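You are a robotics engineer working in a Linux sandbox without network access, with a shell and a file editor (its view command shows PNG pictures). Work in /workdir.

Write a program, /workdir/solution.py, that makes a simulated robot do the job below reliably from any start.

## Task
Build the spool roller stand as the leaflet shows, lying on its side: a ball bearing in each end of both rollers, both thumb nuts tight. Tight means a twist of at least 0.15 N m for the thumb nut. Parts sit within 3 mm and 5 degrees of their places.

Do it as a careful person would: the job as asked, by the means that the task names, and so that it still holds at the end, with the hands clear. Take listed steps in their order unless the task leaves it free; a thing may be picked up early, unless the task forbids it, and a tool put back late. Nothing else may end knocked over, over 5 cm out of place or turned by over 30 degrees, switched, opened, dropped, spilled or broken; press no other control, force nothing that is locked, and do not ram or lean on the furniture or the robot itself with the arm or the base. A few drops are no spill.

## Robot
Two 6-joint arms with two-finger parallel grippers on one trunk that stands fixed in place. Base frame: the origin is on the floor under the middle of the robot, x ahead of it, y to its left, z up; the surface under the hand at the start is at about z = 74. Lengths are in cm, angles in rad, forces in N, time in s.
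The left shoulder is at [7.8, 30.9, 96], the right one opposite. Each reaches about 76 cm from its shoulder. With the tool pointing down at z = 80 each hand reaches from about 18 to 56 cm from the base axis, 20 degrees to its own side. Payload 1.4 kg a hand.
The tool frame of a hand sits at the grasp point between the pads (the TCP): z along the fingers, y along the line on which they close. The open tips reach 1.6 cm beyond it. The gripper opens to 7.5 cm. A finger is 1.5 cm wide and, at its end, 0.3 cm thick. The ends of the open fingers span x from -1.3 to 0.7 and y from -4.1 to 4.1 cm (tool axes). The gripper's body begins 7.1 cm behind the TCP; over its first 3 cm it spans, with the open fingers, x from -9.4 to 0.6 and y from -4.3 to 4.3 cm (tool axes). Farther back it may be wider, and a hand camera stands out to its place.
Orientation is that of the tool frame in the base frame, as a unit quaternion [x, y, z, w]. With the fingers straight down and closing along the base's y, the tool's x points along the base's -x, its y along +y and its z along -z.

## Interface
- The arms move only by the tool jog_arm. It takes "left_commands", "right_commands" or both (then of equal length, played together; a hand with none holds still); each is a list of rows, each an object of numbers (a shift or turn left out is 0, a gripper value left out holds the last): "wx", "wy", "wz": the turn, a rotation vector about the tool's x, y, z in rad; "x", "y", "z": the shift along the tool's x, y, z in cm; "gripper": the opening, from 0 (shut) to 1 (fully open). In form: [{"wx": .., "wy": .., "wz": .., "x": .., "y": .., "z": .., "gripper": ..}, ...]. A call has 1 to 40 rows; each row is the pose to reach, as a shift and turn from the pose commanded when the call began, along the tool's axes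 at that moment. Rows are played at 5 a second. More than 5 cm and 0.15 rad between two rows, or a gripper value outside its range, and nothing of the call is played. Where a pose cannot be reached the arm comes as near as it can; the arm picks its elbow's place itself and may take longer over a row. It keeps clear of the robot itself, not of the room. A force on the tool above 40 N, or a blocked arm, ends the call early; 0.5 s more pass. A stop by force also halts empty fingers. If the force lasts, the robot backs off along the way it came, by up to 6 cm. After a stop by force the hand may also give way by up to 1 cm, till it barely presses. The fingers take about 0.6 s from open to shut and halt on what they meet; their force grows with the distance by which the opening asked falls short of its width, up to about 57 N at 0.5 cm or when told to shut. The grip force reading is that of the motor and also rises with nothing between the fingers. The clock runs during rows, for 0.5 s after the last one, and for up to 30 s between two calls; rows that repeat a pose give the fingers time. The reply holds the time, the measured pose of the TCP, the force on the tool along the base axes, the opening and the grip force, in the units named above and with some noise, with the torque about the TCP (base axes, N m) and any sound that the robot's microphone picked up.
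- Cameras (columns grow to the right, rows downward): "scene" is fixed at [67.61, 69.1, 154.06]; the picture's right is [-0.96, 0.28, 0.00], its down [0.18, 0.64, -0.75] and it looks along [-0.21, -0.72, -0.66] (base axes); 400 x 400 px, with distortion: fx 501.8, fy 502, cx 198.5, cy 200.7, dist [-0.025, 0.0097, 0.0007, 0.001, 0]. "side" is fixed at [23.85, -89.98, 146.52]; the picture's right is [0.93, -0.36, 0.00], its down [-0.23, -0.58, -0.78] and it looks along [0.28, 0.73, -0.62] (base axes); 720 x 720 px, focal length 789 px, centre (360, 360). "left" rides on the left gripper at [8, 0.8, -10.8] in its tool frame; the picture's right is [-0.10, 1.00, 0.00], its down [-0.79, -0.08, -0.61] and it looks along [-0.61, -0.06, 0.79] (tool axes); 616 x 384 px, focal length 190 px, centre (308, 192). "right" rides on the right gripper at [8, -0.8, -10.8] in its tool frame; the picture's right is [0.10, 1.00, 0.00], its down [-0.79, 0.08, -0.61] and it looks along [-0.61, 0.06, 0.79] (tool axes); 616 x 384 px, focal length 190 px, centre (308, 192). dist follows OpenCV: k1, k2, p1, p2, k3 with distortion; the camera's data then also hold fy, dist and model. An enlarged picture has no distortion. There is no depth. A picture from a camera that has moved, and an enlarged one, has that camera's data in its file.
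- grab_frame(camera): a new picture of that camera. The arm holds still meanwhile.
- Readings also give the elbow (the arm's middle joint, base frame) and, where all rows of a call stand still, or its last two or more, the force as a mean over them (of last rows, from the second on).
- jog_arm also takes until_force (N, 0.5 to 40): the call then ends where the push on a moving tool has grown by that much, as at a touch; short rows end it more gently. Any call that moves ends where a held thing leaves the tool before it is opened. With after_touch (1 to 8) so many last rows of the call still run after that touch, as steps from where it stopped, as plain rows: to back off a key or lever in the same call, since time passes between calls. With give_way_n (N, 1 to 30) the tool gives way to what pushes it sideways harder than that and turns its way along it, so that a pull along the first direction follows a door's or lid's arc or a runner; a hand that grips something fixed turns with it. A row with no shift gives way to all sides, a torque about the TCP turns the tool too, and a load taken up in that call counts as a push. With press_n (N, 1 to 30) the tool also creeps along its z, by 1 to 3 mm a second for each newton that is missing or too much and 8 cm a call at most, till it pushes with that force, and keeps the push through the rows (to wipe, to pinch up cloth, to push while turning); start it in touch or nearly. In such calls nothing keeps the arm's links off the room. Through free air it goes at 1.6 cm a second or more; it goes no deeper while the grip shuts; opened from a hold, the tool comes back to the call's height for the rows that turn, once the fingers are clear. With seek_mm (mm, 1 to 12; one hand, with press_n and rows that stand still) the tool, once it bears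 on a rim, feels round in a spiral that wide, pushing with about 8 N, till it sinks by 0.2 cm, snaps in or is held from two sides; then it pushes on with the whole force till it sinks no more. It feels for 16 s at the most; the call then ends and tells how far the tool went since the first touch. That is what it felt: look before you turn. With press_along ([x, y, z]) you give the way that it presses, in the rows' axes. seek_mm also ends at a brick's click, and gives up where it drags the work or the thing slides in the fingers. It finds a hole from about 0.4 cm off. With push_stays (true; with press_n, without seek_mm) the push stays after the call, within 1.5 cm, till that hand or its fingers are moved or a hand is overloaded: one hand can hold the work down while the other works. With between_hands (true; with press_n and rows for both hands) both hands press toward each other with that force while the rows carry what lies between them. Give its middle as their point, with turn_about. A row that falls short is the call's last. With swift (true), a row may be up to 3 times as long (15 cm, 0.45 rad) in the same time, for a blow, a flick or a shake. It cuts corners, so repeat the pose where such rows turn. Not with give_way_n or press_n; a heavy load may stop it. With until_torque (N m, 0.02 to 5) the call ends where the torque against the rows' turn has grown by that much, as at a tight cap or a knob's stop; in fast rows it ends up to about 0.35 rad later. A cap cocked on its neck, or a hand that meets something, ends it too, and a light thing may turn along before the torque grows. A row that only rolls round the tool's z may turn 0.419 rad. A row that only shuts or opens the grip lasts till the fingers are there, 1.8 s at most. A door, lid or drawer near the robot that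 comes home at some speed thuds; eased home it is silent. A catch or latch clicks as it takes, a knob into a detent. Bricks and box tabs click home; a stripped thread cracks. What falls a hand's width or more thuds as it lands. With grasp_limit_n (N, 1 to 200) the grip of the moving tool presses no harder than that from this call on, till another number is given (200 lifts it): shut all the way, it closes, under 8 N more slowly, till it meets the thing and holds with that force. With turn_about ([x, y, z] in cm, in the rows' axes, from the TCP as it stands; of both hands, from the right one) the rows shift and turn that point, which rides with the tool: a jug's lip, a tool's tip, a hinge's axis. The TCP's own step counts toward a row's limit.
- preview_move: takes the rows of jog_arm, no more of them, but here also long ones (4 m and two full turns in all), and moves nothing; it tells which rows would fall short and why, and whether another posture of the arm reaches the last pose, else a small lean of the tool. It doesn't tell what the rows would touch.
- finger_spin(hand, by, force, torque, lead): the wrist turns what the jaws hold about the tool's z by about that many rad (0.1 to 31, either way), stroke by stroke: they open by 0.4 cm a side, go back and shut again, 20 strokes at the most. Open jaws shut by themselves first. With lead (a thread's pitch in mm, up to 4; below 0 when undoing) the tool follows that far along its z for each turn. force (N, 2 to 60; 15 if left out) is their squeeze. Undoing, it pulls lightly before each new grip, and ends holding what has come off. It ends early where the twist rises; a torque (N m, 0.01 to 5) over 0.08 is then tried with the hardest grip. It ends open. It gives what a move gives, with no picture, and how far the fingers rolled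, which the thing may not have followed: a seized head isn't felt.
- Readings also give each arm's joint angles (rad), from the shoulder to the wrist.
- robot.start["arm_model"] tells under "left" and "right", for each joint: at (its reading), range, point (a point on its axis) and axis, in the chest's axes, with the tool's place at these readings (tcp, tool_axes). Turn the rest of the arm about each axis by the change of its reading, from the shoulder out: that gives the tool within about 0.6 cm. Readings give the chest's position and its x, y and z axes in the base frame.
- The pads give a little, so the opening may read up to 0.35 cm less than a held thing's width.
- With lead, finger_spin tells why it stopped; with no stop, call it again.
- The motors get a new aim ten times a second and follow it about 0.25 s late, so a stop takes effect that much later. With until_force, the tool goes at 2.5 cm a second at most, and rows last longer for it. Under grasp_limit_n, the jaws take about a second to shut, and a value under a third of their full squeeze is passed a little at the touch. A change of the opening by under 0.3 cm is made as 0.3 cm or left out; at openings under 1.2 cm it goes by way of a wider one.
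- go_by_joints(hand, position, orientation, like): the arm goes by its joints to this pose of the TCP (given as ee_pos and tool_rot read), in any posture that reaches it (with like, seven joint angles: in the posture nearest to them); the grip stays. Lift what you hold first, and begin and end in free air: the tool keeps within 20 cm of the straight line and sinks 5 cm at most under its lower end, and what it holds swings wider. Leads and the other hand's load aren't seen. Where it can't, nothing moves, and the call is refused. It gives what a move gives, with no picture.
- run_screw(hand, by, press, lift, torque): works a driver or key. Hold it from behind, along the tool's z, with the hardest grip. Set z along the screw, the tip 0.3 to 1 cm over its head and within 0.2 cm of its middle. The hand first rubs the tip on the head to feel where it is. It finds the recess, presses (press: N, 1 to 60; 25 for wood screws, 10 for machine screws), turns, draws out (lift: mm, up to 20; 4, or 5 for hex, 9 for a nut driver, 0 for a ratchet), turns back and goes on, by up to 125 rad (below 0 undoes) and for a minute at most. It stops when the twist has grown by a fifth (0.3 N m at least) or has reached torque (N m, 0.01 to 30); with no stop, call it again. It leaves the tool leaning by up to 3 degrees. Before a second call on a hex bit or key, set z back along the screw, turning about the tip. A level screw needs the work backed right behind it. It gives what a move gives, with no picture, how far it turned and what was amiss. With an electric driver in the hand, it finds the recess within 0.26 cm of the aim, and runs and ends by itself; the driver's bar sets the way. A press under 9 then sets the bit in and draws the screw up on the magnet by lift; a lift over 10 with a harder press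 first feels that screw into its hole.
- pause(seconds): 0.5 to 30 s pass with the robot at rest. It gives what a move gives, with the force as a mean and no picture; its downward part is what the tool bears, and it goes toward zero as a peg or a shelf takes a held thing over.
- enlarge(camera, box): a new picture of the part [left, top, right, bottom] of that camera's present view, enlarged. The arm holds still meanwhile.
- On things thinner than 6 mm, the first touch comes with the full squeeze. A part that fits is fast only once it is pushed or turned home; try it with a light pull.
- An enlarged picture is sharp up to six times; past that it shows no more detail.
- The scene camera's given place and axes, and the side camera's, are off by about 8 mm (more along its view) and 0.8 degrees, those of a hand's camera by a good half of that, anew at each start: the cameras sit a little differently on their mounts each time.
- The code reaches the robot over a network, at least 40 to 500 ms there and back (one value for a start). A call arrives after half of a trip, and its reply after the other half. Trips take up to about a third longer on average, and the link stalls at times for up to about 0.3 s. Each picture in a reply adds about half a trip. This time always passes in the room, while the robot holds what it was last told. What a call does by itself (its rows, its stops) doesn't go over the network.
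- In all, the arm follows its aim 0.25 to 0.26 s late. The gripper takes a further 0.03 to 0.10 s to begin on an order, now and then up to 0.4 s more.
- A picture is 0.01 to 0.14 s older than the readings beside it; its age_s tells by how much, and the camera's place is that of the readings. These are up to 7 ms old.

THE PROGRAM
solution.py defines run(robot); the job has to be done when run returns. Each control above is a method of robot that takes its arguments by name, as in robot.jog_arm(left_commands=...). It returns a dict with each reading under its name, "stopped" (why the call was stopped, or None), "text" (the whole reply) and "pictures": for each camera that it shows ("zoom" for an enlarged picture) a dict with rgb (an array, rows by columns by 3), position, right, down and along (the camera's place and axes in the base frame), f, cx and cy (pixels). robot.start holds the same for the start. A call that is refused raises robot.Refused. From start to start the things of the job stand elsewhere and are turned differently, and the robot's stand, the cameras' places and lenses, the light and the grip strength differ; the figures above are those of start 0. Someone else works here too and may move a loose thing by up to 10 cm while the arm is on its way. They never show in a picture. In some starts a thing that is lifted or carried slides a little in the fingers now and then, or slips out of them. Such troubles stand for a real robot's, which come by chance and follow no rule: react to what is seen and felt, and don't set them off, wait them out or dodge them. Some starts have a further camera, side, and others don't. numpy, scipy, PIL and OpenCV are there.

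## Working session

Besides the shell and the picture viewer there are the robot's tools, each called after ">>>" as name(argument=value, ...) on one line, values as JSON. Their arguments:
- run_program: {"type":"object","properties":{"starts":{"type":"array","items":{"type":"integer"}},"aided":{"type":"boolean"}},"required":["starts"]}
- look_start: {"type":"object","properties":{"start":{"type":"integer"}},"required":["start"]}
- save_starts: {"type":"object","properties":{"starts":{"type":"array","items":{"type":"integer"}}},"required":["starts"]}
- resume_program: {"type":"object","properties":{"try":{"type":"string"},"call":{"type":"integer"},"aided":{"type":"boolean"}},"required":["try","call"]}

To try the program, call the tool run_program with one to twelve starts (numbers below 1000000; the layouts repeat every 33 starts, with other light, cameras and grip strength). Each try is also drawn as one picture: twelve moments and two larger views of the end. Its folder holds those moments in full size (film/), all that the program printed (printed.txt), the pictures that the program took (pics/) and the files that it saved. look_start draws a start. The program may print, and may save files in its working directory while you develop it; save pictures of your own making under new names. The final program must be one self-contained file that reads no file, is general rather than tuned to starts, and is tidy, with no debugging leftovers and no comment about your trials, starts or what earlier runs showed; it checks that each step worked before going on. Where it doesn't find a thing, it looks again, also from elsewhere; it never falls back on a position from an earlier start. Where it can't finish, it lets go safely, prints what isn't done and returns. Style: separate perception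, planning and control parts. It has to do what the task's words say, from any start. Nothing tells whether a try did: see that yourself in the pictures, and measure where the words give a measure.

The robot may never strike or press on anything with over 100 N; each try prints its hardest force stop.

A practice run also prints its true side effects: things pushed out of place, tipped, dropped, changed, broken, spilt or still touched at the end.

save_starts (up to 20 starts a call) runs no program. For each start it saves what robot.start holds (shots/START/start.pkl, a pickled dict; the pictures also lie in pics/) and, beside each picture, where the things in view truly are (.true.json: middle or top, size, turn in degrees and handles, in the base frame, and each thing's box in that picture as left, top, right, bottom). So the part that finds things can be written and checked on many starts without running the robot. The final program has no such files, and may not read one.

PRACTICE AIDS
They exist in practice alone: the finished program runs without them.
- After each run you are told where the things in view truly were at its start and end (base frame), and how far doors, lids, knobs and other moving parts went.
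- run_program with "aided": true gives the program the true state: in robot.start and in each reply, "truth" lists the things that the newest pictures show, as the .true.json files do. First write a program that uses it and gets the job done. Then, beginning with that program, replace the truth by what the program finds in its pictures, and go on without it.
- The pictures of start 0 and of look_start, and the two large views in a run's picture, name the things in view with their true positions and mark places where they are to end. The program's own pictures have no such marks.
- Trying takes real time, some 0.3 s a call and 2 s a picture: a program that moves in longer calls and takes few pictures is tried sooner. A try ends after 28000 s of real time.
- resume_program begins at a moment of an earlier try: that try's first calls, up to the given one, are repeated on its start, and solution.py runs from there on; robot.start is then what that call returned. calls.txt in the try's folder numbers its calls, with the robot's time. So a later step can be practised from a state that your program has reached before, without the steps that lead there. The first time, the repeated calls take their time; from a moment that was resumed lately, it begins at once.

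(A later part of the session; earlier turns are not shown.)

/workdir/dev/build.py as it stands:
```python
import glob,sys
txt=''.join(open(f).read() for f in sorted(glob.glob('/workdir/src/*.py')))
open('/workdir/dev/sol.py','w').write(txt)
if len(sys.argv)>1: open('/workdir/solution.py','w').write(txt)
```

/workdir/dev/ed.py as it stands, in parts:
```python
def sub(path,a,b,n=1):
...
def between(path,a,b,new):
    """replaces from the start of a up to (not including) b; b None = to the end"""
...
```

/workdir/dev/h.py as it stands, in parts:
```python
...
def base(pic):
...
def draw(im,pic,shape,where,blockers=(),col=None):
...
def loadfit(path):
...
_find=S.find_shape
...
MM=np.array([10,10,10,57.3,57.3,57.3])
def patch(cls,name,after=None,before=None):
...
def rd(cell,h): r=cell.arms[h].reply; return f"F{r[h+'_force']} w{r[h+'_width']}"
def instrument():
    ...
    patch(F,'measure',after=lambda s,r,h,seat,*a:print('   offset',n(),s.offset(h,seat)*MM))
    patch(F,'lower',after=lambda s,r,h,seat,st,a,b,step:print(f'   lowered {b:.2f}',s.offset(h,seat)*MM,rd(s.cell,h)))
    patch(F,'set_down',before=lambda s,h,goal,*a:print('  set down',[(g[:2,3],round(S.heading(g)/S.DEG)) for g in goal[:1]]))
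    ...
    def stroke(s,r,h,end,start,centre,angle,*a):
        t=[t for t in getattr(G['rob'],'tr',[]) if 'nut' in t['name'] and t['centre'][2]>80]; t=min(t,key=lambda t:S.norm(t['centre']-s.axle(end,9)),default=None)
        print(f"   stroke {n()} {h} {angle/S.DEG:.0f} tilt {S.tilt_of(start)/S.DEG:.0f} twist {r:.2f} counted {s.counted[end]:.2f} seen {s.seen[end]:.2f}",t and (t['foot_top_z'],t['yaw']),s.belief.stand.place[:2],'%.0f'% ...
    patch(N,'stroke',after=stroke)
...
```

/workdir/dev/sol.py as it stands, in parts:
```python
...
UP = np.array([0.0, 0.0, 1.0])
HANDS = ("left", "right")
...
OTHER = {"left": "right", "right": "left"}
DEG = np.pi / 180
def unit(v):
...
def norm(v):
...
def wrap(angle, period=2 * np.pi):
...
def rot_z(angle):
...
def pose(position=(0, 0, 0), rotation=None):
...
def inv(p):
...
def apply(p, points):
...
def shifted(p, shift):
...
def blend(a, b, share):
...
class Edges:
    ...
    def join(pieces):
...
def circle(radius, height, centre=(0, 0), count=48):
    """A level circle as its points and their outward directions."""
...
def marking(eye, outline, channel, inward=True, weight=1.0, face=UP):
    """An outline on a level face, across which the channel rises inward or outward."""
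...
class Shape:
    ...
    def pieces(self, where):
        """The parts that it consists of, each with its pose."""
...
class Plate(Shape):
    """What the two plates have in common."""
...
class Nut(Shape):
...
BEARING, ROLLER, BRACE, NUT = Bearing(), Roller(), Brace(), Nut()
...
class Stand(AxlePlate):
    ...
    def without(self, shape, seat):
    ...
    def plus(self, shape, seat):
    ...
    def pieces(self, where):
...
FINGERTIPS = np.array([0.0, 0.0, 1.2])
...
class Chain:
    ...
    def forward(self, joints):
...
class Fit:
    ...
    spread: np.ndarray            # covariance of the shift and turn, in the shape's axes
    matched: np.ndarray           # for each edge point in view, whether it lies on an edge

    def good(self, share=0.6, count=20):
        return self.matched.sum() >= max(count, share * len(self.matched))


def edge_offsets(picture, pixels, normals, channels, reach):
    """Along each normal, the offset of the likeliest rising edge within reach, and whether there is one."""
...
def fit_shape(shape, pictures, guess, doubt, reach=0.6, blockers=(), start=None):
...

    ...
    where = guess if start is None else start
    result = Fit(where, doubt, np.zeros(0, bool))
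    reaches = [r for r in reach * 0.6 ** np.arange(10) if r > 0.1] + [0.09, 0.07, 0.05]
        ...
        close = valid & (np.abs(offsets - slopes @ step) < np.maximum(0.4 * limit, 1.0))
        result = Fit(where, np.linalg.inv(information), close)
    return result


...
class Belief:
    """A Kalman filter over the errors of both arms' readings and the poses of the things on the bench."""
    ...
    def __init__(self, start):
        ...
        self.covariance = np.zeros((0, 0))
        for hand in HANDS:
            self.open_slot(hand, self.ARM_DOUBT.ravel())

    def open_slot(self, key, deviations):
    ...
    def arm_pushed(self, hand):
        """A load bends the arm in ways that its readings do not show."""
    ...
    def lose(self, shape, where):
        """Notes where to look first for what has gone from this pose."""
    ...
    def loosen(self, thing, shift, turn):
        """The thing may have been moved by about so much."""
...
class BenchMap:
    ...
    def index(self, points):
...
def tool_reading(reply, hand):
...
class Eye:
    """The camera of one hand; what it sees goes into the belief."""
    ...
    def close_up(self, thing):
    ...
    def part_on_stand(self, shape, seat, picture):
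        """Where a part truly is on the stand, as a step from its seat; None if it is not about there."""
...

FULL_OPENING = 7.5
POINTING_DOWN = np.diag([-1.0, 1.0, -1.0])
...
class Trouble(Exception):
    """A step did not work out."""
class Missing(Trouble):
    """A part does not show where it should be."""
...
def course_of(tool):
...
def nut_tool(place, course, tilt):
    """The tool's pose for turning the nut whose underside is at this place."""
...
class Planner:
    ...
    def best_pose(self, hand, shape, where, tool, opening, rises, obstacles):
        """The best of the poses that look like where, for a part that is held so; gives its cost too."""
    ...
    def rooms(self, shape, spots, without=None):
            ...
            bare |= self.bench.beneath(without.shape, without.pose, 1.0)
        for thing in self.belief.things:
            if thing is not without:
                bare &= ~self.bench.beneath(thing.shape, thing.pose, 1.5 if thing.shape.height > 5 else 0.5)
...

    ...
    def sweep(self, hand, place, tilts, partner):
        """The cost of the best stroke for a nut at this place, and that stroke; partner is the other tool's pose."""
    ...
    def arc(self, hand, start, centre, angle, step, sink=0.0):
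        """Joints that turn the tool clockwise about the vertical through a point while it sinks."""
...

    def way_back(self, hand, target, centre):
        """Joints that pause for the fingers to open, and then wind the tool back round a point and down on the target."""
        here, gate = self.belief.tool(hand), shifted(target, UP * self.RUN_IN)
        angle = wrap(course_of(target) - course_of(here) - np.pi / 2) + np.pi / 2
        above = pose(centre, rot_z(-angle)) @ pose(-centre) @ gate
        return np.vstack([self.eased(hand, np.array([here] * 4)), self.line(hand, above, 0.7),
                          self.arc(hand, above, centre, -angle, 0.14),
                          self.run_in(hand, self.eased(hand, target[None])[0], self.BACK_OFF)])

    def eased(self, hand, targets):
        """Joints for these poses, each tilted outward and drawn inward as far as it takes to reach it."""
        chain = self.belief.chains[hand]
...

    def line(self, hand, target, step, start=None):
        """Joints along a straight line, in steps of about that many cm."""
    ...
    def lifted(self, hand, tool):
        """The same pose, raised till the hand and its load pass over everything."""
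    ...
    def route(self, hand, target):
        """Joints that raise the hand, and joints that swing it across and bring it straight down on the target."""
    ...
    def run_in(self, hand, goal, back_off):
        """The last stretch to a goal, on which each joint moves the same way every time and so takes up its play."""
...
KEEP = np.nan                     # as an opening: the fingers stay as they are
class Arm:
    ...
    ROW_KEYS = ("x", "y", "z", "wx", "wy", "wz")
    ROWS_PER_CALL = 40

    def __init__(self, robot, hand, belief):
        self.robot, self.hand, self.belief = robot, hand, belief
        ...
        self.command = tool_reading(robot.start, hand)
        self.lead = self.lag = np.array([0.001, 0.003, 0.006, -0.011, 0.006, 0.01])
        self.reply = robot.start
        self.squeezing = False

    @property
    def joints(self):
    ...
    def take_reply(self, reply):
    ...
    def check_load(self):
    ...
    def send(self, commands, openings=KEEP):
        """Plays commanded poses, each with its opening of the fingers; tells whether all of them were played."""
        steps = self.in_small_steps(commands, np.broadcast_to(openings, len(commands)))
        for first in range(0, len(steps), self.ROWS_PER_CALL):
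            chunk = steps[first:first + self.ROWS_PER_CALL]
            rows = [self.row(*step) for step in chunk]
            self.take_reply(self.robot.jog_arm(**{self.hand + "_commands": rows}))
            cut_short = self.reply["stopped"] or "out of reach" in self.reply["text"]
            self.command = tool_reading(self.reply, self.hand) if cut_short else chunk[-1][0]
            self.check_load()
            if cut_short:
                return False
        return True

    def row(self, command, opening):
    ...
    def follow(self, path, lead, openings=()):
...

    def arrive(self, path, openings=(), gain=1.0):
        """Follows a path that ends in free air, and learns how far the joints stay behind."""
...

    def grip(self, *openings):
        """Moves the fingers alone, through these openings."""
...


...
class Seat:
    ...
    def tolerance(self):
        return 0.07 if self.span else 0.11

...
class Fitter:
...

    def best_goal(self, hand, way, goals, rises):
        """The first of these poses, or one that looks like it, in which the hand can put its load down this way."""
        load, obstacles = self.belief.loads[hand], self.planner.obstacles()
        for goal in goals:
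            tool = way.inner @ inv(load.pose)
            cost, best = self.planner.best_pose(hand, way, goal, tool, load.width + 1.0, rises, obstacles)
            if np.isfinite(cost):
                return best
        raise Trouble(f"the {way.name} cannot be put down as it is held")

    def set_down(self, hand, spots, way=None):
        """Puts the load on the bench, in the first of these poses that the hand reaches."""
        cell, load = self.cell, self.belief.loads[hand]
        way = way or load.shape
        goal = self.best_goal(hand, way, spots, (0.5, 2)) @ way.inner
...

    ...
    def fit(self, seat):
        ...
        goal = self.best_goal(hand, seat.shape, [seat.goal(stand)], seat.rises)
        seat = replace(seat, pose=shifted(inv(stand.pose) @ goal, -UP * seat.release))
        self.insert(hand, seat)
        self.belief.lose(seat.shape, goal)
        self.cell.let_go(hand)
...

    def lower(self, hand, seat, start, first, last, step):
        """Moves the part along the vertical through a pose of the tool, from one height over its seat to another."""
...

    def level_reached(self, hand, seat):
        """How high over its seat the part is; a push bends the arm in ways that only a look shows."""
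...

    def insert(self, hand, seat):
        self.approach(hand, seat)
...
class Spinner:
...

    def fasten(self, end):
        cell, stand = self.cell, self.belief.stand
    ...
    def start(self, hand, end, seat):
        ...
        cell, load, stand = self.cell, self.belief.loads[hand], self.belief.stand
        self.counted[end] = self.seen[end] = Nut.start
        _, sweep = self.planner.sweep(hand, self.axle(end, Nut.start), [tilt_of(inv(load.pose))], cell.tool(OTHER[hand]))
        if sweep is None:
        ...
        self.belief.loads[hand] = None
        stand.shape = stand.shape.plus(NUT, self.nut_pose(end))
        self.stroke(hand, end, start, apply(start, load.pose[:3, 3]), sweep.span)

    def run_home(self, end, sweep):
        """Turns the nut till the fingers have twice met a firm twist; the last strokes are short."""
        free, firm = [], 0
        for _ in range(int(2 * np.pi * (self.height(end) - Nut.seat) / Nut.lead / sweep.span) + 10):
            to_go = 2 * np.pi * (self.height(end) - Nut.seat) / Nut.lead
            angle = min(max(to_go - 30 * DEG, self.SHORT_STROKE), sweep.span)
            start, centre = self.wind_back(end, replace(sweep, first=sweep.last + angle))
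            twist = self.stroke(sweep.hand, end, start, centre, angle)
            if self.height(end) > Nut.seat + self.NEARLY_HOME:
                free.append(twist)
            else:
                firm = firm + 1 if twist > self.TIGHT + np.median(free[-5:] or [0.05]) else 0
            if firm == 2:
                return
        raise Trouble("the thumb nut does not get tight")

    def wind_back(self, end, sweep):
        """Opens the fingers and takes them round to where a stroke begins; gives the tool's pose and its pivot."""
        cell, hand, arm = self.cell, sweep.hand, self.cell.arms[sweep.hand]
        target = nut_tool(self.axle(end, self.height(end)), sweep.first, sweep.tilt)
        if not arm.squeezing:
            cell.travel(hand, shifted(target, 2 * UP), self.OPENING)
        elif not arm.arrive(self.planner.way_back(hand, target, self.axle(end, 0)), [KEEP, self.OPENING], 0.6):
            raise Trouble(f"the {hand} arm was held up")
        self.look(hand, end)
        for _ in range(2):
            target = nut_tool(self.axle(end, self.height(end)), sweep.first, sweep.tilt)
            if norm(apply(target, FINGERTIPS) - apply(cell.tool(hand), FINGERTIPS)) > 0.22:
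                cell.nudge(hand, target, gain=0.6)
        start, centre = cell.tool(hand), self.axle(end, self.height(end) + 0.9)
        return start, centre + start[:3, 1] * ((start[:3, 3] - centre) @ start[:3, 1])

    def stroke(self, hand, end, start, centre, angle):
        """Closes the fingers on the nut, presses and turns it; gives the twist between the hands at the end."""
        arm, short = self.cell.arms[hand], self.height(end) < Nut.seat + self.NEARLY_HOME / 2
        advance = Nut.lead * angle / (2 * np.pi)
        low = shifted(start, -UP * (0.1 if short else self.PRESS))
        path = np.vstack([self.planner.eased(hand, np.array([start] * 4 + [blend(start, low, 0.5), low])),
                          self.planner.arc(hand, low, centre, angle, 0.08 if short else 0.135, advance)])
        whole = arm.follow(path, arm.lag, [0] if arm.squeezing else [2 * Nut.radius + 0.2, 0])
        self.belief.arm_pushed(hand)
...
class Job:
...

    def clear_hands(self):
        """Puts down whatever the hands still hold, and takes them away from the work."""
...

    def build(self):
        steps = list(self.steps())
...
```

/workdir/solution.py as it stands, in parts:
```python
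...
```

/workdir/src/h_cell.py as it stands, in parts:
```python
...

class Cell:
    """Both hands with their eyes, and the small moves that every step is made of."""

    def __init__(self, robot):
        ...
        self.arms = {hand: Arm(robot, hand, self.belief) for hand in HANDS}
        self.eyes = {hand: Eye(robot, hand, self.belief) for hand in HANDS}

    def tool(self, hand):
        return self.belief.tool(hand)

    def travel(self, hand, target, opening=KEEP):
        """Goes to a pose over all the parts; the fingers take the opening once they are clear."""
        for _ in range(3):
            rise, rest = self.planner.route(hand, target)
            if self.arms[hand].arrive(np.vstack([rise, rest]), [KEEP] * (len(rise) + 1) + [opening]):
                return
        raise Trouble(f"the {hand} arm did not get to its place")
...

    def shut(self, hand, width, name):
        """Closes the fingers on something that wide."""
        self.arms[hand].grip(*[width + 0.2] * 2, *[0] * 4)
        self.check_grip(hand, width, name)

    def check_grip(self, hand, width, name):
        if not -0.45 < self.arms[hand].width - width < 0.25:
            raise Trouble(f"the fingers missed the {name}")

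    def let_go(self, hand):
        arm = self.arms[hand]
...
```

```bash
cd /workdir; cat > /tmp/e1.py <<'E'
import sys; sys.path.insert(0,'/workdir/dev')
from ed import sub, between
# ---- arm
sub('g_','''    ROWS_PER_CALL = 40
''','''    ROWS_PER_CALL = 40
    USUAL_LAG = np.array([0.001, 0.003, 0.006, -0.011, 0.006, 0.01])
''')
sub('g_','''        self.lead = self.lag = np.array([0.001, 0.003, 0.006, -0.011, 0.006, 0.01])
        self.reply = robot.start
        self.squeezing = False
''','''        self.lead = self.lag = self.USUAL_LAG
        self.reply = robot.start
        self.squeezing = False
        self.partner = None
''')
sub('g_','''            cut_short = self.reply["stopped"] or "out of reach" in self.reply["text"]
            self.command = tool_reading(self.reply, self.hand) if cut_short else chunk[-1][0]
            self.check_load()
''','''            cut_short = self.reply["stopped"] or "out of reach" in self.reply["text"]
            self.command = tool_reading(self.reply, self.hand) if cut_short else chunk[-1][0]
            if self.reply["stopped"]:
                self.partner.take_reply(self.reply)
                self.partner.command = tool_reading(self.reply, self.partner.hand)
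            self.check_load()
''')
sub('g_','''        """Plays commanded poses, each with its opening of the fingers; tells whether all of them were played."""''',
'''        """Plays commanded poses, each with its opening of the fingers; tells whether all of them were played.

        A stop makes the measured pose the commanded one, for both arms.
        """''')
between('g_','    def arrive(','    def grip(','''    def arrive(self, path, openings=(), gain=1.0, aloft=False):
        """Follows a path that ends in free air, and learns how far the joints stay behind.

        Aloft, where nothing can hold the arm up, a large lag means that the command is not what it was taken to be.
        """
        if not self.follow(path, self.lead, openings):
            return False
        lag = self.lead + path[-1] - self.joints
        if lag[3] > 0.035 and self.joints[3] > self.chain.high[3] - 0.2:
            self.chain.high[3] = self.joints[3]
            return False
        if aloft and np.abs(lag - self.USUAL_LAG).max() > 0.035:
            self.lead = self.lag = self.USUAL_LAG
            self.command = self.chain.forward(self.joints + self.lag)
            return False
        if np.abs(lag).max() > 0.05:
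            return False
        self.lag, self.lead = lag, self.lead + (lag - self.lead) * [gain, gain, gain, gain, 1, 1]
        return True

''')
sub('h_','''        self.eyes = {hand: Eye(robot, hand, self.belief) for hand in HANDS}
''','''        self.eyes = {hand: Eye(robot, hand, self.belief) for hand in HANDS}
        for hand, arm in self.arms.items():
            arm.partner = self.arms[OTHER[hand]]
''')
sub('h_','''        for _ in range(3):
            rise, rest = self.planner.route(hand, target)
            if self.arms[hand].arrive(np.vstack([rise, rest]), [KEEP] * (len(rise) + 1) + [opening]):
''','''        aloft = self.planner.lifted(hand, target)[2, 3] < target[2, 3] + 0.1
        for _ in range(3):
            rise, rest = self.planner.route(hand, target)
            if self.arms[hand].arrive(np.vstack([rise, rest]), [KEEP] * (len(rise) + 1) + [opening], aloft=aloft):
''')
# ---- fit quality
sub('c_','''    matched: np.ndarray           # for each edge point in view, whether it lies on an edge

    def good(self, share=0.6, count=20):
        return self.matched.sum() >= max(count, share * len(self.matched))
''','''    matched: np.ndarray           # for each edge point in view, whether it lies on an edge
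    weights: np.ndarray

    def good(self, share=0.6, count=20):
        """Whether enough edge points match, counted plainly or by their weights."""
        return self.matched.sum() >= count and max(self.matched.mean(), self.matched @ self.weights / self.weights.sum()) >= share
''')
sub('c_','Fit(where, doubt, np.zeros(0, bool))','Fit(where, doubt, np.zeros(0, bool), np.zeros(0))')
sub('c_','Fit(where, np.linalg.inv(information), close)','Fit(where, np.linalg.inv(information), close, weights)')
# ---- work spot
sub('f_','''        for thing in self.belief.things:
            if thing.shape.height < 5:''','''        costs += (np.clip(np.abs(spots[:, 0, 3] - 40) - 2, 0, None) / 7) ** 2
        for thing in self.belief.things:
            if thing.shape.height < 5:''')
between('f_','    def way_back(','    def eased(','''    def way_back(self, hand, target, centre):
        """Joints that pause for the fingers to open, lift them off a nut, and wind the tool back and down on the target."""
        here, gate = self.belief.tool(hand), shifted(target, UP * (self.RUN_IN + 0.7))
        clear = shifted(here, UP * max(gate[2, 3] - here[2, 3], 0.1))
        angle = wrap(course_of(target) - course_of(here) - np.pi / 2) + np.pi / 2
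        above = pose(centre, rot_z(-angle)) @ pose(-centre) @ gate
        return np.vstack([self.eased(hand, np.array([here] * 4)), self.line(hand, clear, 0.7), self.line(hand, above, 1.0, clear),
                          self.arc(hand, above, centre, -angle, 0.14),
                          self.run_in(hand, self.eased(hand, target[None])[0], self.BACK_OFF)])

''')
# ---- fitter
sub('j_','return 0.07 if self.span else 0.11','return 0.07 if self.span else 0.085')
between('j_','    def best_goal(','    def set_down(','''    def best_goal(self, hand, way, goals, rises):
        """The first of these poses, or one that looks like it, in which the hand can put its load down this way.

        A part that sits deep in the fingers has to be let go a little higher.
        """
        load, obstacles = self.belief.loads[hand], self.planner.obstacles()
        tool = way.inner @ inv(load.pose)
        for lift, goal in itertools.product((0, 0.2, 0.4, 0.6, 0.8), goals):
            cost, best = self.planner.best_pose(hand, way, shifted(goal, UP * lift), tool, load.width + 1.0, rises, obstacles)
            if np.isfinite(cost):
                return best
        raise Trouble(f"the {way.name} cannot be put down as it is held")

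''')
sub('j_','''        seat = replace(seat, pose=shifted(inv(stand.pose) @ goal, -UP * seat.release))
        self.insert(hand, seat)
''','''        local = inv(stand.pose) @ goal
        seat = replace(seat, pose=pose(seat.pose[:3, 3], local[:3, :3]), release=local[2, 3] - seat.pose[2, 3])
        self.cell.park(OTHER[hand])
        self.insert(hand, seat)
''')
between('j_','    def lower(','    def level_reached(','')
between('j_','    def insert(',None,'''    def aimed_anew(self, hand, seat):
        """A part that rests on the axle's tip is at a known height, which tells how far its look errs along the view."""
        tool, stand = self.cell.tool(hand), self.belief.stand
        ray = unit(apply(tool, self.belief.loads[hand].pose[:3, 3]) - apply(tool, Belief.CAMERA_AT)) @ stand.pose[:3, :3]
        error = (self.offset(hand, seat)[2] - seat.entry + 0.05) / min(ray[2], -0.4)
        return replace(seat, pose=shifted(seat.pose, ray * np.clip(0.8 * error, -0.2, 0.2)))

    def insert(self, hand, seat):
        self.approach(hand, seat)
        for _ in range(3):
            self.line_up(hand, seat)
            plunge = Plunge(self.cell, hand, self.offset(hand, seat)[2])
            inside = max(seat.entry - 0.75, seat.release)
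            plunge.to(inside, 0.14)
            if self.offset(hand, seat)[2] < inside + 0.12 or self.level_reached(hand, seat) < inside + 0.4:
                if inside - seat.release > 2:
                    plunge.to(seat.release + 1.2, 0.5)
                for overdrive in (0, 0.3, 0.6):
                    plunge.to(seat.release - overdrive, 0.14)
                    if self.level_reached(hand, seat) < seat.release + seat.slack:
                        return
            elif not seat.span:
                seat = self.aimed_anew(hand, seat)
            plunge.to(seat.entry + 1.3, 0.4)
            self.measure(hand, seat, 0.2)
        raise Trouble(f"the {seat.shape.name} does not go in")
''')
sub('h_','''class Cell:
''','''class Cell:
''')
open('/workdir/src/h_cell.py','a').write('''

class Plunge:
    """Moves a hand along the vertical through its present pose, which has the given level."""

    def __init__(self, cell, hand, level):
        self.cell, self.hand, self.level = cell, hand, level
        self.zero = shifted(cell.tool(hand), -UP * level)

    def to(self, level, step):
        if level != self.level:
            self.cell.slide(self.hand, shifted(self.zero, UP * level), step, shifted(self.zero, UP * self.level))
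            self.level = level
''')
# ---- nuts
between('k_','    OPENING = ','    def fasten(','''    OPENING = 2 * Nut.radius + 2.4
    NEARLY_HOME = 0.085           # a nut has to be this near its seat to count as tight
    SHORT_STROKE = 35 * DEG
    PRESS = 0.6                   # aiming so far below the nut makes its thread take
    TIGHT = 0.18                  # the twist, in N m, that the hands have to feel beyond that of a free nut

    def __init__(self, cell, fitter):
        self.cell, self.belief, self.planner, self.fitter = cell, cell.belief, cell.planner, fitter
        self.heights = dict.fromkeys(ENDS, Nut.start)      # of each nut on the stand, by its turns

    def axle(self, end, height):
        return apply(self.belief.stand.pose, (end * Plate.pitch, 0, height))

    def nut_pose(self, end):
        return pose((end * Plate.pitch, 0, self.heights[end]))

    def set_height(self, end, height):
        self.heights[end] = np.clip(height, Nut.seat, Nut.start)
        self.belief.stand.shape = self.belief.stand.shape.plus(NUT, self.nut_pose(end))

    def turn_to_go(self, end):
        return 2 * np.pi * (self.heights[end] - Nut.seat) / Nut.lead

''')
sub('k_','''        self.counted[end] = self.seen[end] = Nut.start
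''','')
sub('k_','''        stand.shape = stand.shape.plus(NUT, self.nut_pose(end))
        self.stroke(''','''        self.set_height(end, Nut.start)
        self.stroke(''')
between('k_','    def run_home(',None,'''    def run_home(self, end, sweep):
        """Turns the nut till it has withstood two strokes in a row; the last strokes are short."""
        free, firm = [], 0
        for _ in range(int(self.turn_to_go(end) / sweep.span) + 20):
            angle = min(max(self.turn_to_go(end) - 10 * DEG, self.SHORT_STROKE), sweep.span)
            start, centre = self.wind_back(end, replace(sweep, first=sweep.last + angle))
            twist = self.stroke(sweep.hand, end, start, centre, angle)
            if self.heights[end] > Nut.seat + self.NEARLY_HOME:
                if twist is None:
                    raise Trouble("the fingers have slipped off the thumb nut")
                free.append(twist)
            elif twist is None:
                firm += firm > 0
            else:
                firm = firm + 1 if twist > self.TIGHT + np.median(free[-5:] or [0.05]) else 0
            if firm == 2:
                return
        raise Trouble("the thumb nut does not get tight")

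    def wind_back(self, end, sweep):
        """Opens the fingers and takes them round to where a stroke begins; gives the tool's pose and its pivot."""
        cell, hand, arm = self.cell, sweep.hand, self.cell.arms[sweep.hand]
        target = nut_tool(self.axle(end, self.heights[end]), sweep.first, sweep.tilt)
        if not arm.squeezing:
            cell.travel(hand, shifted(target, 2 * UP), self.OPENING)
        elif not arm.arrive(self.planner.way_back(hand, target, self.axle(end, 0)), [KEEP, self.OPENING], 0.6):
            raise Trouble(f"the {hand} arm was held up")
        self.look(hand, end)
        for _ in range(2):
            target = nut_tool(self.axle(end, self.heights[end]), sweep.first, sweep.tilt)
            if norm(apply(target, FINGERTIPS) - apply(cell.tool(hand), FINGERTIPS)) > 0.22:
                cell.nudge(hand, target, gain=0.6)
        start, centre = cell.tool(hand), self.axle(end, self.heights[end] + 0.9)
        return start, centre + start[:3, 1] * ((start[:3, 3] - centre) @ start[:3, 1])

    def stroke(self, hand, end, start, centre, angle):
        """Closes the fingers on the nut, presses and turns it; gives the twist between the hands, unless they slip off."""
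        arm, short = self.cell.arms[hand], self.heights[end] < Nut.seat + self.NEARLY_HOME / 2
        advance = Nut.lead * angle / (2 * np.pi)
        low = shifted(start, -UP * (0.1 if short else self.PRESS))
        path = np.vstack([self.planner.eased(hand, np.array([start] * 4 + [blend(start, low, 0.5), low])),
                          self.planner.arc(hand, low, centre, angle, 0.08 if short else 0.135, advance)])
        whole = arm.follow(path, arm.lag, [0] if arm.squeezing else [2 * Nut.radius + 0.2, 0])
        self.belief.arm_pushed(hand)
        self.set_height(end, self.heights[end] - advance)
        if whole and self.cell.grips(hand, 2 * Nut.radius):
            return (arm.twist - float(arm.reply[OTHER[hand] + "_moment"][2])) / 2
        return None

    def look(self, hand, end):
        """Finds the stand, and checks that the nut has kept up with its count; one well on its thread cannot have gone."""
        eye, stand, seat = self.cell.eyes[hand], self.belief.stand, self.nut_pose(end)
        self.belief.loosen(stand, 0.1, 0.015)
        picture = eye.close_up(stand)
        if not self.cell.finds(hand, stand, [picture]):
            return
        step = eye.part_on_stand(NUT, seat, picture)
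        if step is not None and abs(step[2]) < 0.5:
            self.set_height(end, self.heights[end] + max(step[2] - 0.25, 0))
        elif self.heights[end] > Nut.start - 0.15:
            stand.shape = stand.shape.without(NUT, seat)
            self.belief.lose(NUT, stand.pose @ seat)
            raise Missing("the thumb nut does not show on its axle")
''')
between('h_','    def shut(','    def let_go(','''    def shut(self, hand, width, name):
        """Closes the fingers on something that wide."""
        self.arms[hand].grip(*[width + 0.2] * 2, *[0] * 4)
        if not self.grips(hand, width):
            raise Trouble(f"the fingers missed the {name}")

    def grips(self, hand, width):
        return -0.45 < self.arms[hand].width - width < 0.25

''')
sub('l_','''        for hand in HANDS:
            self.cell.withdraw(hand)
        if not''','''        self.with_both_hands(self.cell.withdraw, self.cell.park)
        if not''')
between('l_','    def clear_hands(','    def build(','''    def with_both_hands(self, *moves):
        """Makes each move with each hand, as far as it goes."""
        for move, hand in itertools.product(moves, HANDS):
            with contextlib.suppress(*self.mishaps):
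                move(hand)

    def clear_hands(self):
        """Puts down whatever the hands still hold, and takes them away from the work."""
        self.with_both_hands(self.cell.withdraw, self.fitter.put_aside, self.cell.park)

''')
# ---- harness
H='/workdir/dev/h.py'
sub(H,'''    patch(F,'lower',after=lambda s,r,h,seat,st,a,b,step:print(f'   lowered {b:.2f}',s.offset(h,seat)*MM,rd(s.cell,h)))''',
'''    patch(S.Plunge,'to',after=lambda s,r,b,step:print(f'   lowered {b:.2f} at {s.cell.tool(s.hand)[2,3]-s.zero[2,3]:.2f}',(s.cell.tool(s.hand)[:2,3]-s.zero[:2,3])*10,rd(s.cell,s.hand)))
    patch(F,'aimed_anew',after=lambda s,r,h,seat:print('   REAIM',(r.pose-seat.pose)[:3,3]*10))
    def arr(s,r,path,*a,**k):
        lag=s.lead+path[-1]-s.joints
        if not r or np.abs(s.lag-s.USUAL_LAG).max()>.022: print('   LAG',n(),s.hand,r,k,(lag*1000).round(),(s.lag*1000).round())
    patch(S.Arm,'arrive',after=arr)''')
sub(H,'''twist {r:.2f} counted {s.counted[end]:.2f} seen {s.seen[end]:.2f}"''','''twist {r if r is None else round(r,2)} ({s.cell.arms[h].twist:.2f}) w{s.cell.arms[h].width:.2f} counted {s.heights[end]:.2f}"''')
E
python3 /tmp/e1.py && python3 dev/build.py && python3 dev/t_roll.py runs/030_start19/f/{204,213,220,227,234}.pkl runs/030_start20/f/151.pkl; ls runs/030_start*/f/*.pkl | wc -l
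```

```text
rt19/f/204.pkl 94 163 -> 95 42 flankL 11/27 -1.40±0.62 flankR 24/27 -0.06±0.49 mouth 40/40 -0.86±0.51 low 42/43 -0.03±0.14 top 26/26 0.03±0.45
rt19/f/213.pkl 89 185 -> 85 41 flankL 23/27 -0.36±0.36 flankR 23/27 -0.24±0.39 mouth 40/40 -0.16±0.60 low 43/43 -0.02±0.27 top 48/48 0.20±0.24
rt19/f/220.pkl 99 186 -> 98 41 flankL 23/27 -0.24±0.40 flankR 23/27 -0.41±0.39 mouth 40/40 -0.77±0.34 low 43/43 -0.01±0.24 top 49/49 0.01±0.15
rt19/f/227.pkl 104 186 -> 102 40 flankL 23/27 -0.22±0.41 flankR 23/27 -0.44±0.39 mouth 40/40 -0.80±0.31 low 43/43 0.01±0.26 top 49/49 0.00±0.10
rt19/f/234.pkl 85 186 -> 88 41 flankL 23/27 -0.29±0.40 flankR 23/27 -0.33±0.39 mouth 40/40 -0.59±0.40 low 43/43 -0.01±0.23 top 49/49 0.02±0.13
rt20/f/151.pkl 77 172 -> 79 35 flankL 26/31 -0.05±0.29 flankR 31/31 0.36±0.73 mouth 40/40 -0.24±0.39 low 43/43 -0.05±0.28 top 5/27 -1.18±0.97
398
```

```bash
cd /workdir; cat > dev/show.py <<'E'
import h as H, sol as S, numpy as np, sys, cv2
ims=[]
for f in sys.argv[2:]:
    shape,pics,guess,doubt,bl,F0=H.loadfit(f)
    F=H._find(shape,pics,guess,doubt,bl)
    P=pics[-1]; print(f,shape.name,F.matched.sum(),len(F.matched),F.good())
    ims.append(np.hstack([H.base(P),H.draw(H.base(P),P,shape,F.pose,bl)]))
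cv2.imwrite(sys.argv[1],np.vstack(ims))
E
python3 dev/show.py view/a.png runs/030_start19/f/{220,234}.pkl runs/030_start20/f/151.pkl
```

```text
runs/030_start19/f/220.pkl roller 98 186 False
runs/030_start19/f/234.pkl roller 88 186 False
runs/030_start20/f/151.pkl roller 79 172 False
```

View /workdir/view/a.png

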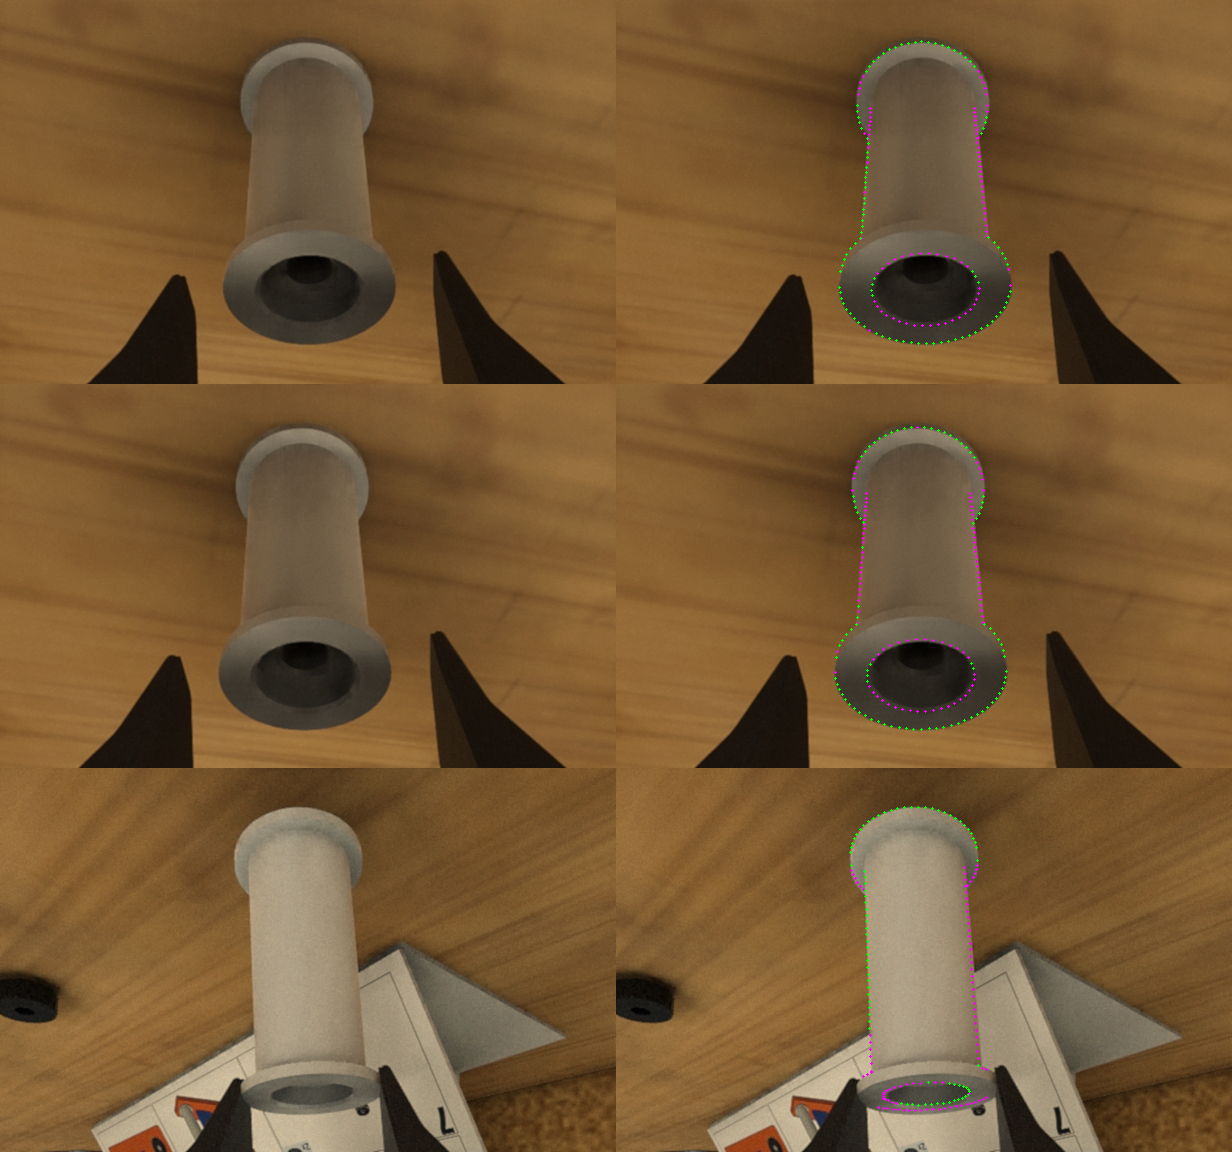

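```bash
cd /workdir; cat > /tmp/e2.py <<'E'
import sys; sys.path.insert(0,'/workdir/dev')
from ed import sub, between
sub('b_s','''    play: np.ndarray              # how far a loose part may have the edge out of place''','''    play: np.ndarray              # how far the edge may show out of place, being soft or on a loose part''')
sub('b_s','''    def moved(self, where):
        turn = where''','''    def loosened(self, play, weight=1.0):
        return replace(self, weights=self.weights * weight, play=self.play + play)

    def moved(self, where):
        turn = where''')
sub('b_s','''            pieces.append(replace(edges, weights=edges.weights * (0.014 / shape.play) ** 2, play=edges.play + shape.play))''',
'''            pieces.append(edges.loosened(shape.play, (0.014 / shape.play) ** 2))''')
sub('b_s','''self.height - self.flange - 0.2, "pale"),
                  marking(eye, circle(self.mouth, self.height, count=40), "bright", inward=False)]''','''self.height - self.flange - 0.2, "pale").loosened(0.03),
                  marking(eye, circle(self.mouth, self.height, count=40), "bright", inward=False).loosened(0.07)]''')
E
python3 /tmp/e2.py && python3 dev/build.py; cat > dev/t_all.py <<'E'
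import h as H, sol as S, numpy as np, sys, glob, collections
# refits all dumped (bad) fits and tells which are still bad
for d in sorted(glob.glob(f'runs/{sys.argv[1]}_start*')):
    log=open(d+'/log.txt').read(); k0=int([l for l in log[:log.index('STEP 1 ')].split('\n') if l.startswith('   fit')][-1].split()[1]) if 'STEP 1 ' in log else 0
    out=[]
    for f in sorted(glob.glob(d+'/f/*.pkl')):
        k=int(f[-7:-4])
        if k<=k0: continue
        shape,pics,guess,doubt,bl,F0=H.loadfit(f)
        if isinstance(shape,S.Stand): shape.solids=shape.solids
        F=H._find(shape,pics,guess,doubt,bl)
        w=F.matched@F.weights/max(F.weights.sum(),1e-9)
        out.append(f"{k}:{shape.name.split()[0]} {F.matched.sum()}/{len(F.matched)} {w:.2f}{'' if F.good() else ' BAD'}")
    print(d,' | '.join(out))
E
python3 dev/t_all.py 030
```

```text
runs/030_start0 
runs/030_start11 259:axle 249/460 0.78 | 260:axle 270/462 0.80 | 263:axle 254/463 0.73 | 264:axle 261/463 0.74 | 267:axle 260/463 0.75 | 268:axle 244/463 0.75 | 271:axle 273/464 0.76 | 272:axle 248/462 0.75 | 275:axle 275/463 0.78 | 276:axle 257/463 0.76 | 279:axle 265/464 0.76 | 280:axle 272/464 0.76
runs/030_start14 194:roller 98/170 0.58 BAD | 195:roller 96/170 0.56 BAD | 199:roller 99/170 0.58 BAD
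runs/030_start19 190:roller 141/188 0.75 | 204:roller 100/163 0.61 | 205:roller 103/163 0.63 | 213:roller 137/185 0.74 | 214:roller 135/185 0.73 | 220:roller 134/186 0.72 | 221:roller 139/186 0.75 | 227:roller 138/186 0.74 | 228:roller 138/186 0.74 | 234:roller 141/186 0.76 | 235:roller 141/186 0.76
runs/030_start20 151:roller 102/173 0.59 BAD | 152:roller 101/173 0.58 BAD
runs/030_start21 121:bearing 10/10 1.00 BAD | 122:bearing 9/9 1.00 BAD
runs/030_start22 237:axle 287/498 0.66 | 238:axle 286/498 0.66 | 243:axle 253/453 0.66 | 244:axle 271/454 0.73 | 249:axle 249/451 0.64 | 250:axle 256/452 0.66 | 290:axle 224/394 0.89 | 291:axle 228/394 0.89 | 292:axle 227/393 0.89
runs/030_start23 86:bearing 44/80 0.55 BAD | 100:bearing 46/80 0.57 BAD | 114:thumb 39/86 0.45 BAD | 260:axle 51/94 0.95 | 261:axle 40/72 0.96 | 262:axle 49/194 0.24 BAD | 263:axle 49/193 0.23 BAD | 264:axle 107/674 0.27 BAD | 265:axle 85/645 0.23 BAD | 266:axle 39/224 0.12 BAD | 267:axle 39/225 0.12 BAD | 268:axle 105/674 0.27 BAD | 269:axle 87/643 0.24 BAD | 270:axle 104/673 0.27 BAD | 271:axle 86/643 0.23 BAD | 272:axle 40/197 0.17 BAD | 273:axle 42/200 0.17 BAD | 278:axle 52/93 0.96 | 281:axle 43/76 0.96 | 282:axle 33/60 0.96 | 283:axle 105/692 0.25 BAD | 284:axle 105/692 0.25 BAD | 285:axle 42/187 0.17 BAD | 286:axle 44/187 0.19 BAD | 287:axle 43/188 0.16 BAD | 288:axle 40/188 0.14 BAD | 289:axle 109/667 0.28 BAD | 290:axle 86/648 0.23 BAD | 291:axle 83/649 0.23 BAD | 292:axle 84/648 0.23 BAD | 293:axle 43/192 0.16 BAD | 294:axle 45/193 0.16 BAD | 299:axle 53/100 0.95 | 300:axle 44/75 0.96 | 301:axle 84/647 0.23 BAD | 302:axle 85/645 0.23 BAD | 303:axle 42/192 0.18 BAD | 304:axle 38/192 0.14 BAD | 305:axle 82/647 0.23 BAD | 306:axle 85/645 0.23 BAD | 307:axle 43/196 0.16 BAD | 308:axle 43/198 0.16 BAD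 | 309:axle 41/193 0.20 BAD | 310:axle 44/192 0.20 BAD | 311:axle 84/647 0.23 BAD | 312:axle 85/646 0.23 BAD | 314:axle 99/746 0.24 BAD | 315:axle 98/747 0.24 BAD | 316:axle 63/225 0.24 BAD | 317:axle 64/221 0.25 BAD | 318:axle 17/202 0.11 BAD | 319:axle 17/200 0.11 BAD | 320:axle 66/577 0.14 BAD | 321:axle 67/577 0.14 BAD | 326:axle 51/92 0.96 | 327:axle 40/70 0.96 | 328:axle 62/220 0.21 BAD | 329:axle 60/219 0.20 BAD | 330:axle 93/644 0.30 BAD | 331:axle 94/645 0.30 BAD | 332:axle 99/694 0.24 BAD | 333:axle 98/693 0.24 BAD | 334:axle 66/222 0.29 BAD | 335:axle 64/221 0.24 BAD | 336:axle 95/732 0.25 BAD | 337:axle 96/733 0.25 BAD | 338:axle 61/223 0.21 BAD | 339:axle 62/226 0.21 BAD | 344:axle 53/98 0.95 | 345:axle 43/74 0.96 | 346:axle 68/231 0.22 BAD | 347:axle 71/235 0.23 BAD | 348:axle 97/722 0.26 BAD | 349:axle 98/723 0.26 BAD | 350:axle 51/611 0.11 BAD | 351:axle 48/612 0.11 BAD | 352:axle 0/164 0.00 BAD | 353:axle 0/165 0.00 BAD
runs/030_start24 187:axle 17/319 0.06 BAD
runs/030_start31 178:side 31/188 0.17 BAD
runs/030_start5 
runs/030_start6 222:axle 269/451 0.70 | 228:axle 273/449 0.71
```

```bash
cd /workdir; python3 dev/show.py view/b.png runs/030_start21/f/121.pkl runs/030_start23/f/{086,100,114}.pkl runs/030_start14/f/194.pkl runs/030_start31/f/178.pkl; python3 -c "
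import cv2; im=cv2.imread('view/b.png'); cv2.imwrite('view/a.png',cv2.resize(im,None,fx=.6,fy=.6,interpolation=cv2.INTER_AREA))"; grep -B3 -A6 "fit 121" runs/030_start21/log.txt | cut -c1-170; grep -B2 -A2 -E "fit +(86|100|114) " runs/030_start23/log.txt | cut -c1-170;  grep -B2 -A4 -E "fit +(178) " runs/030_start31/log.txt | cut -c1-170
```

```text
runs/030_start21/f/121.pkl bearing 10 10 False
runs/030_start23/f/086.pkl bearing 44 80 False
runs/030_start23/f/100.pkl bearing 46 80 False
runs/030_start23/f/114.pkl thumb nut 39 86 False
runs/030_start14/f/194.pkl roller 98 170 False
runs/030_start31/f/178.pkl side plate 31 188 False
   offset [120] [-0.3   0.58 87.3   0.22  0.08  0.06]
   lowered 2.00 [ 0.24 -0.68 21.98  0.09 -0.07  0.18] F[-1.1, 2.0, 0.7] w2.06
   lowered 0.80 [ 1.36 -0.27 10.17  0.14  0.06  0.05] F[-0.1, 0.4, 0.7] w2.06
   fit 121 [124] bearing     10/ 10 at [47.9   8.75 75.94] d [ 0.01 -0.01  0.02] [-0.71 -0.71 -0.  ] sd [0.22 0.22 0.3 ]
   fit 122 [125] bearing      9/  9 at [47.71  8.84 76.06] d [ 0.15 -0.17  0.15] [-0.37 -0.4   0.  ] sd [0.65 0.65 0.9 ]
  TROUBLE [125] Missing the bearing does not show in the fingers < locate_load measure level_reached insert fit attempt
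   NEW [126] ball bearing [48.8, 6.8, 75.3] y-86 t0
   fit 123 [129] axle plate 355/383 at [46.02  3.89 74.14] d [-0.07 -0.06  0.13] [-0.19 -0.05  1.05] sd [0.35 0.36 0.27]
   on stand bearing [ 0.02 -0.01  0.57 -0.01 -0.09 -0.  ]
== checkpoint 04 call 129 t=249.6 cpu=23
  pick [59] bearing right at [23.36 16.05 75.59] tilt 20 course 69 cost 0.2
   fit  85 [61] bearing     48/ 80 at [23.83 21.04 75.88] d [ 0.11 -0.12  0.28] [ 0.52  0.35 -0.05] sd [0.32 0.34 0.39]
   fit  86 [61] bearing     44/ 80 at [24.32 26.27 75.55] d [ 0.07 -0.04 -0.05] [ 0.12  0.2  -0.  ] sd [0.21 0.2  0.27]
   fit  87 [62] bearing     80/ 80 at [24.37 26.59 75.37] d [-0.18  0.18 -0.23] [-0.38 -0.18  0.01] sd [0.58 0.58 0.35]
   fit  88 [62] bearing     80/ 80 at [22.95 11.06 75.37] d [ 0.13  0.1  -0.23] [-0.17  0.06  0.05] sd [0.19 0.2  0.28]
--
STEP 3 fitting a bearing
  pick [85] bearing right at [22.88 10.93 75.6 ] tilt 20 course 62 cost 0.2
   fit 100 [87] bearing     47/ 80 at [23.88 21.08 75.74] d [ 0.1  -0.08  0.14] [ 0.21  0.18 -0.04] sd [0.29 0.34 0.34]
   fit 101 [88] bearing     80/ 80 at [23.98 21.5  75.48] d [-0.12  0.3  -0.12] [-0.29 -0.04 -0.01] sd [0.61 0.64 0.39]
   fit 102 [88] bearing     80/ 80 at [22.94 11.02 75.67] d [0.09 0.06 0.07] [ 0.12 -0.14 -0.01] sd [0.25 0.24 0.27]
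--
  pick [111] cross brace right at [ 27.01 -35.63  74.49] tilt 15 course 9 cost 0.0
   fit 113 [113] cross brac 155/155 at [ 27.03 -35.48  74.34] d [ 0.15 -0.04 -0.15] [-0.1   0.03 -0.12] sd [0.23 0.28 0.18]
   fit 114 [113] thumb nut   40/ 86 at [ 45.78 -35.17  73.94] d [-0.08 -0.1  -0.06] [ 0.09 -0.29  0.12] sd [0.27 0.17 0.25]
   fit 115 [114] thumb nut   83/ 86 at [ 45.81 -35.35  73.82] d [-0.17  0.07 -0.17] [ 0.46 -0.75 -0.03] sd [0.61 0.56 0.31]
   fit 116 [116] cross brac 155/157 at [ 27.01 -35.59  74.57] d [0.04 0.   0.08] [-0.19 -0.01 -0.14] sd [0.25 0.28 0.15]
   fit 177 [256] side plate 194/196 at [ 64.34 -11.95  75.18] d [-0.05  0.02 -0.01] [-0.06  0.02 -0.1 ] sd [0.19 0.13 0.16]
   pick miss [-1.35  0.96 -0.48  0.   -0.13  0.48] F[-0.4, -0.3, 1.3] w7.49
   fit 178 [259] side plate  30/188 at [ 64.93 -12.03  77.62] d [-0.15 -0.01  0.03] [-0.   -1.18 -0.89] sd [0.3  0.04 0.3 ]
   fit 179 [260] side plate 167/176 at [ 65.04 -12.22  77.57] d [-0.34  0.1  -0.01] [ 6.99 -0.92 -6.71] sd [0.91 0.12 0.9 ]
   in hand [-3.22 -0.72 -1.56  1.07 -0.65 22.85] F[1.7, 1.4, -1.4] w5.04
   fit 180 [264] side plate 149/175 at [33.25 -0.76 86.1 ] d [ 0.   -0.01 -0.01] [-0.07  0.02  0.54] sd [0.3  0.06 0.3 ]
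   fit 181 [264] axle plate 488/665 at [39.41 -0.08 74.27] d [ 0.   -0.15  0.26] [-0.05 -0.    0.39] sd [0.4  0.43 0.23]
```

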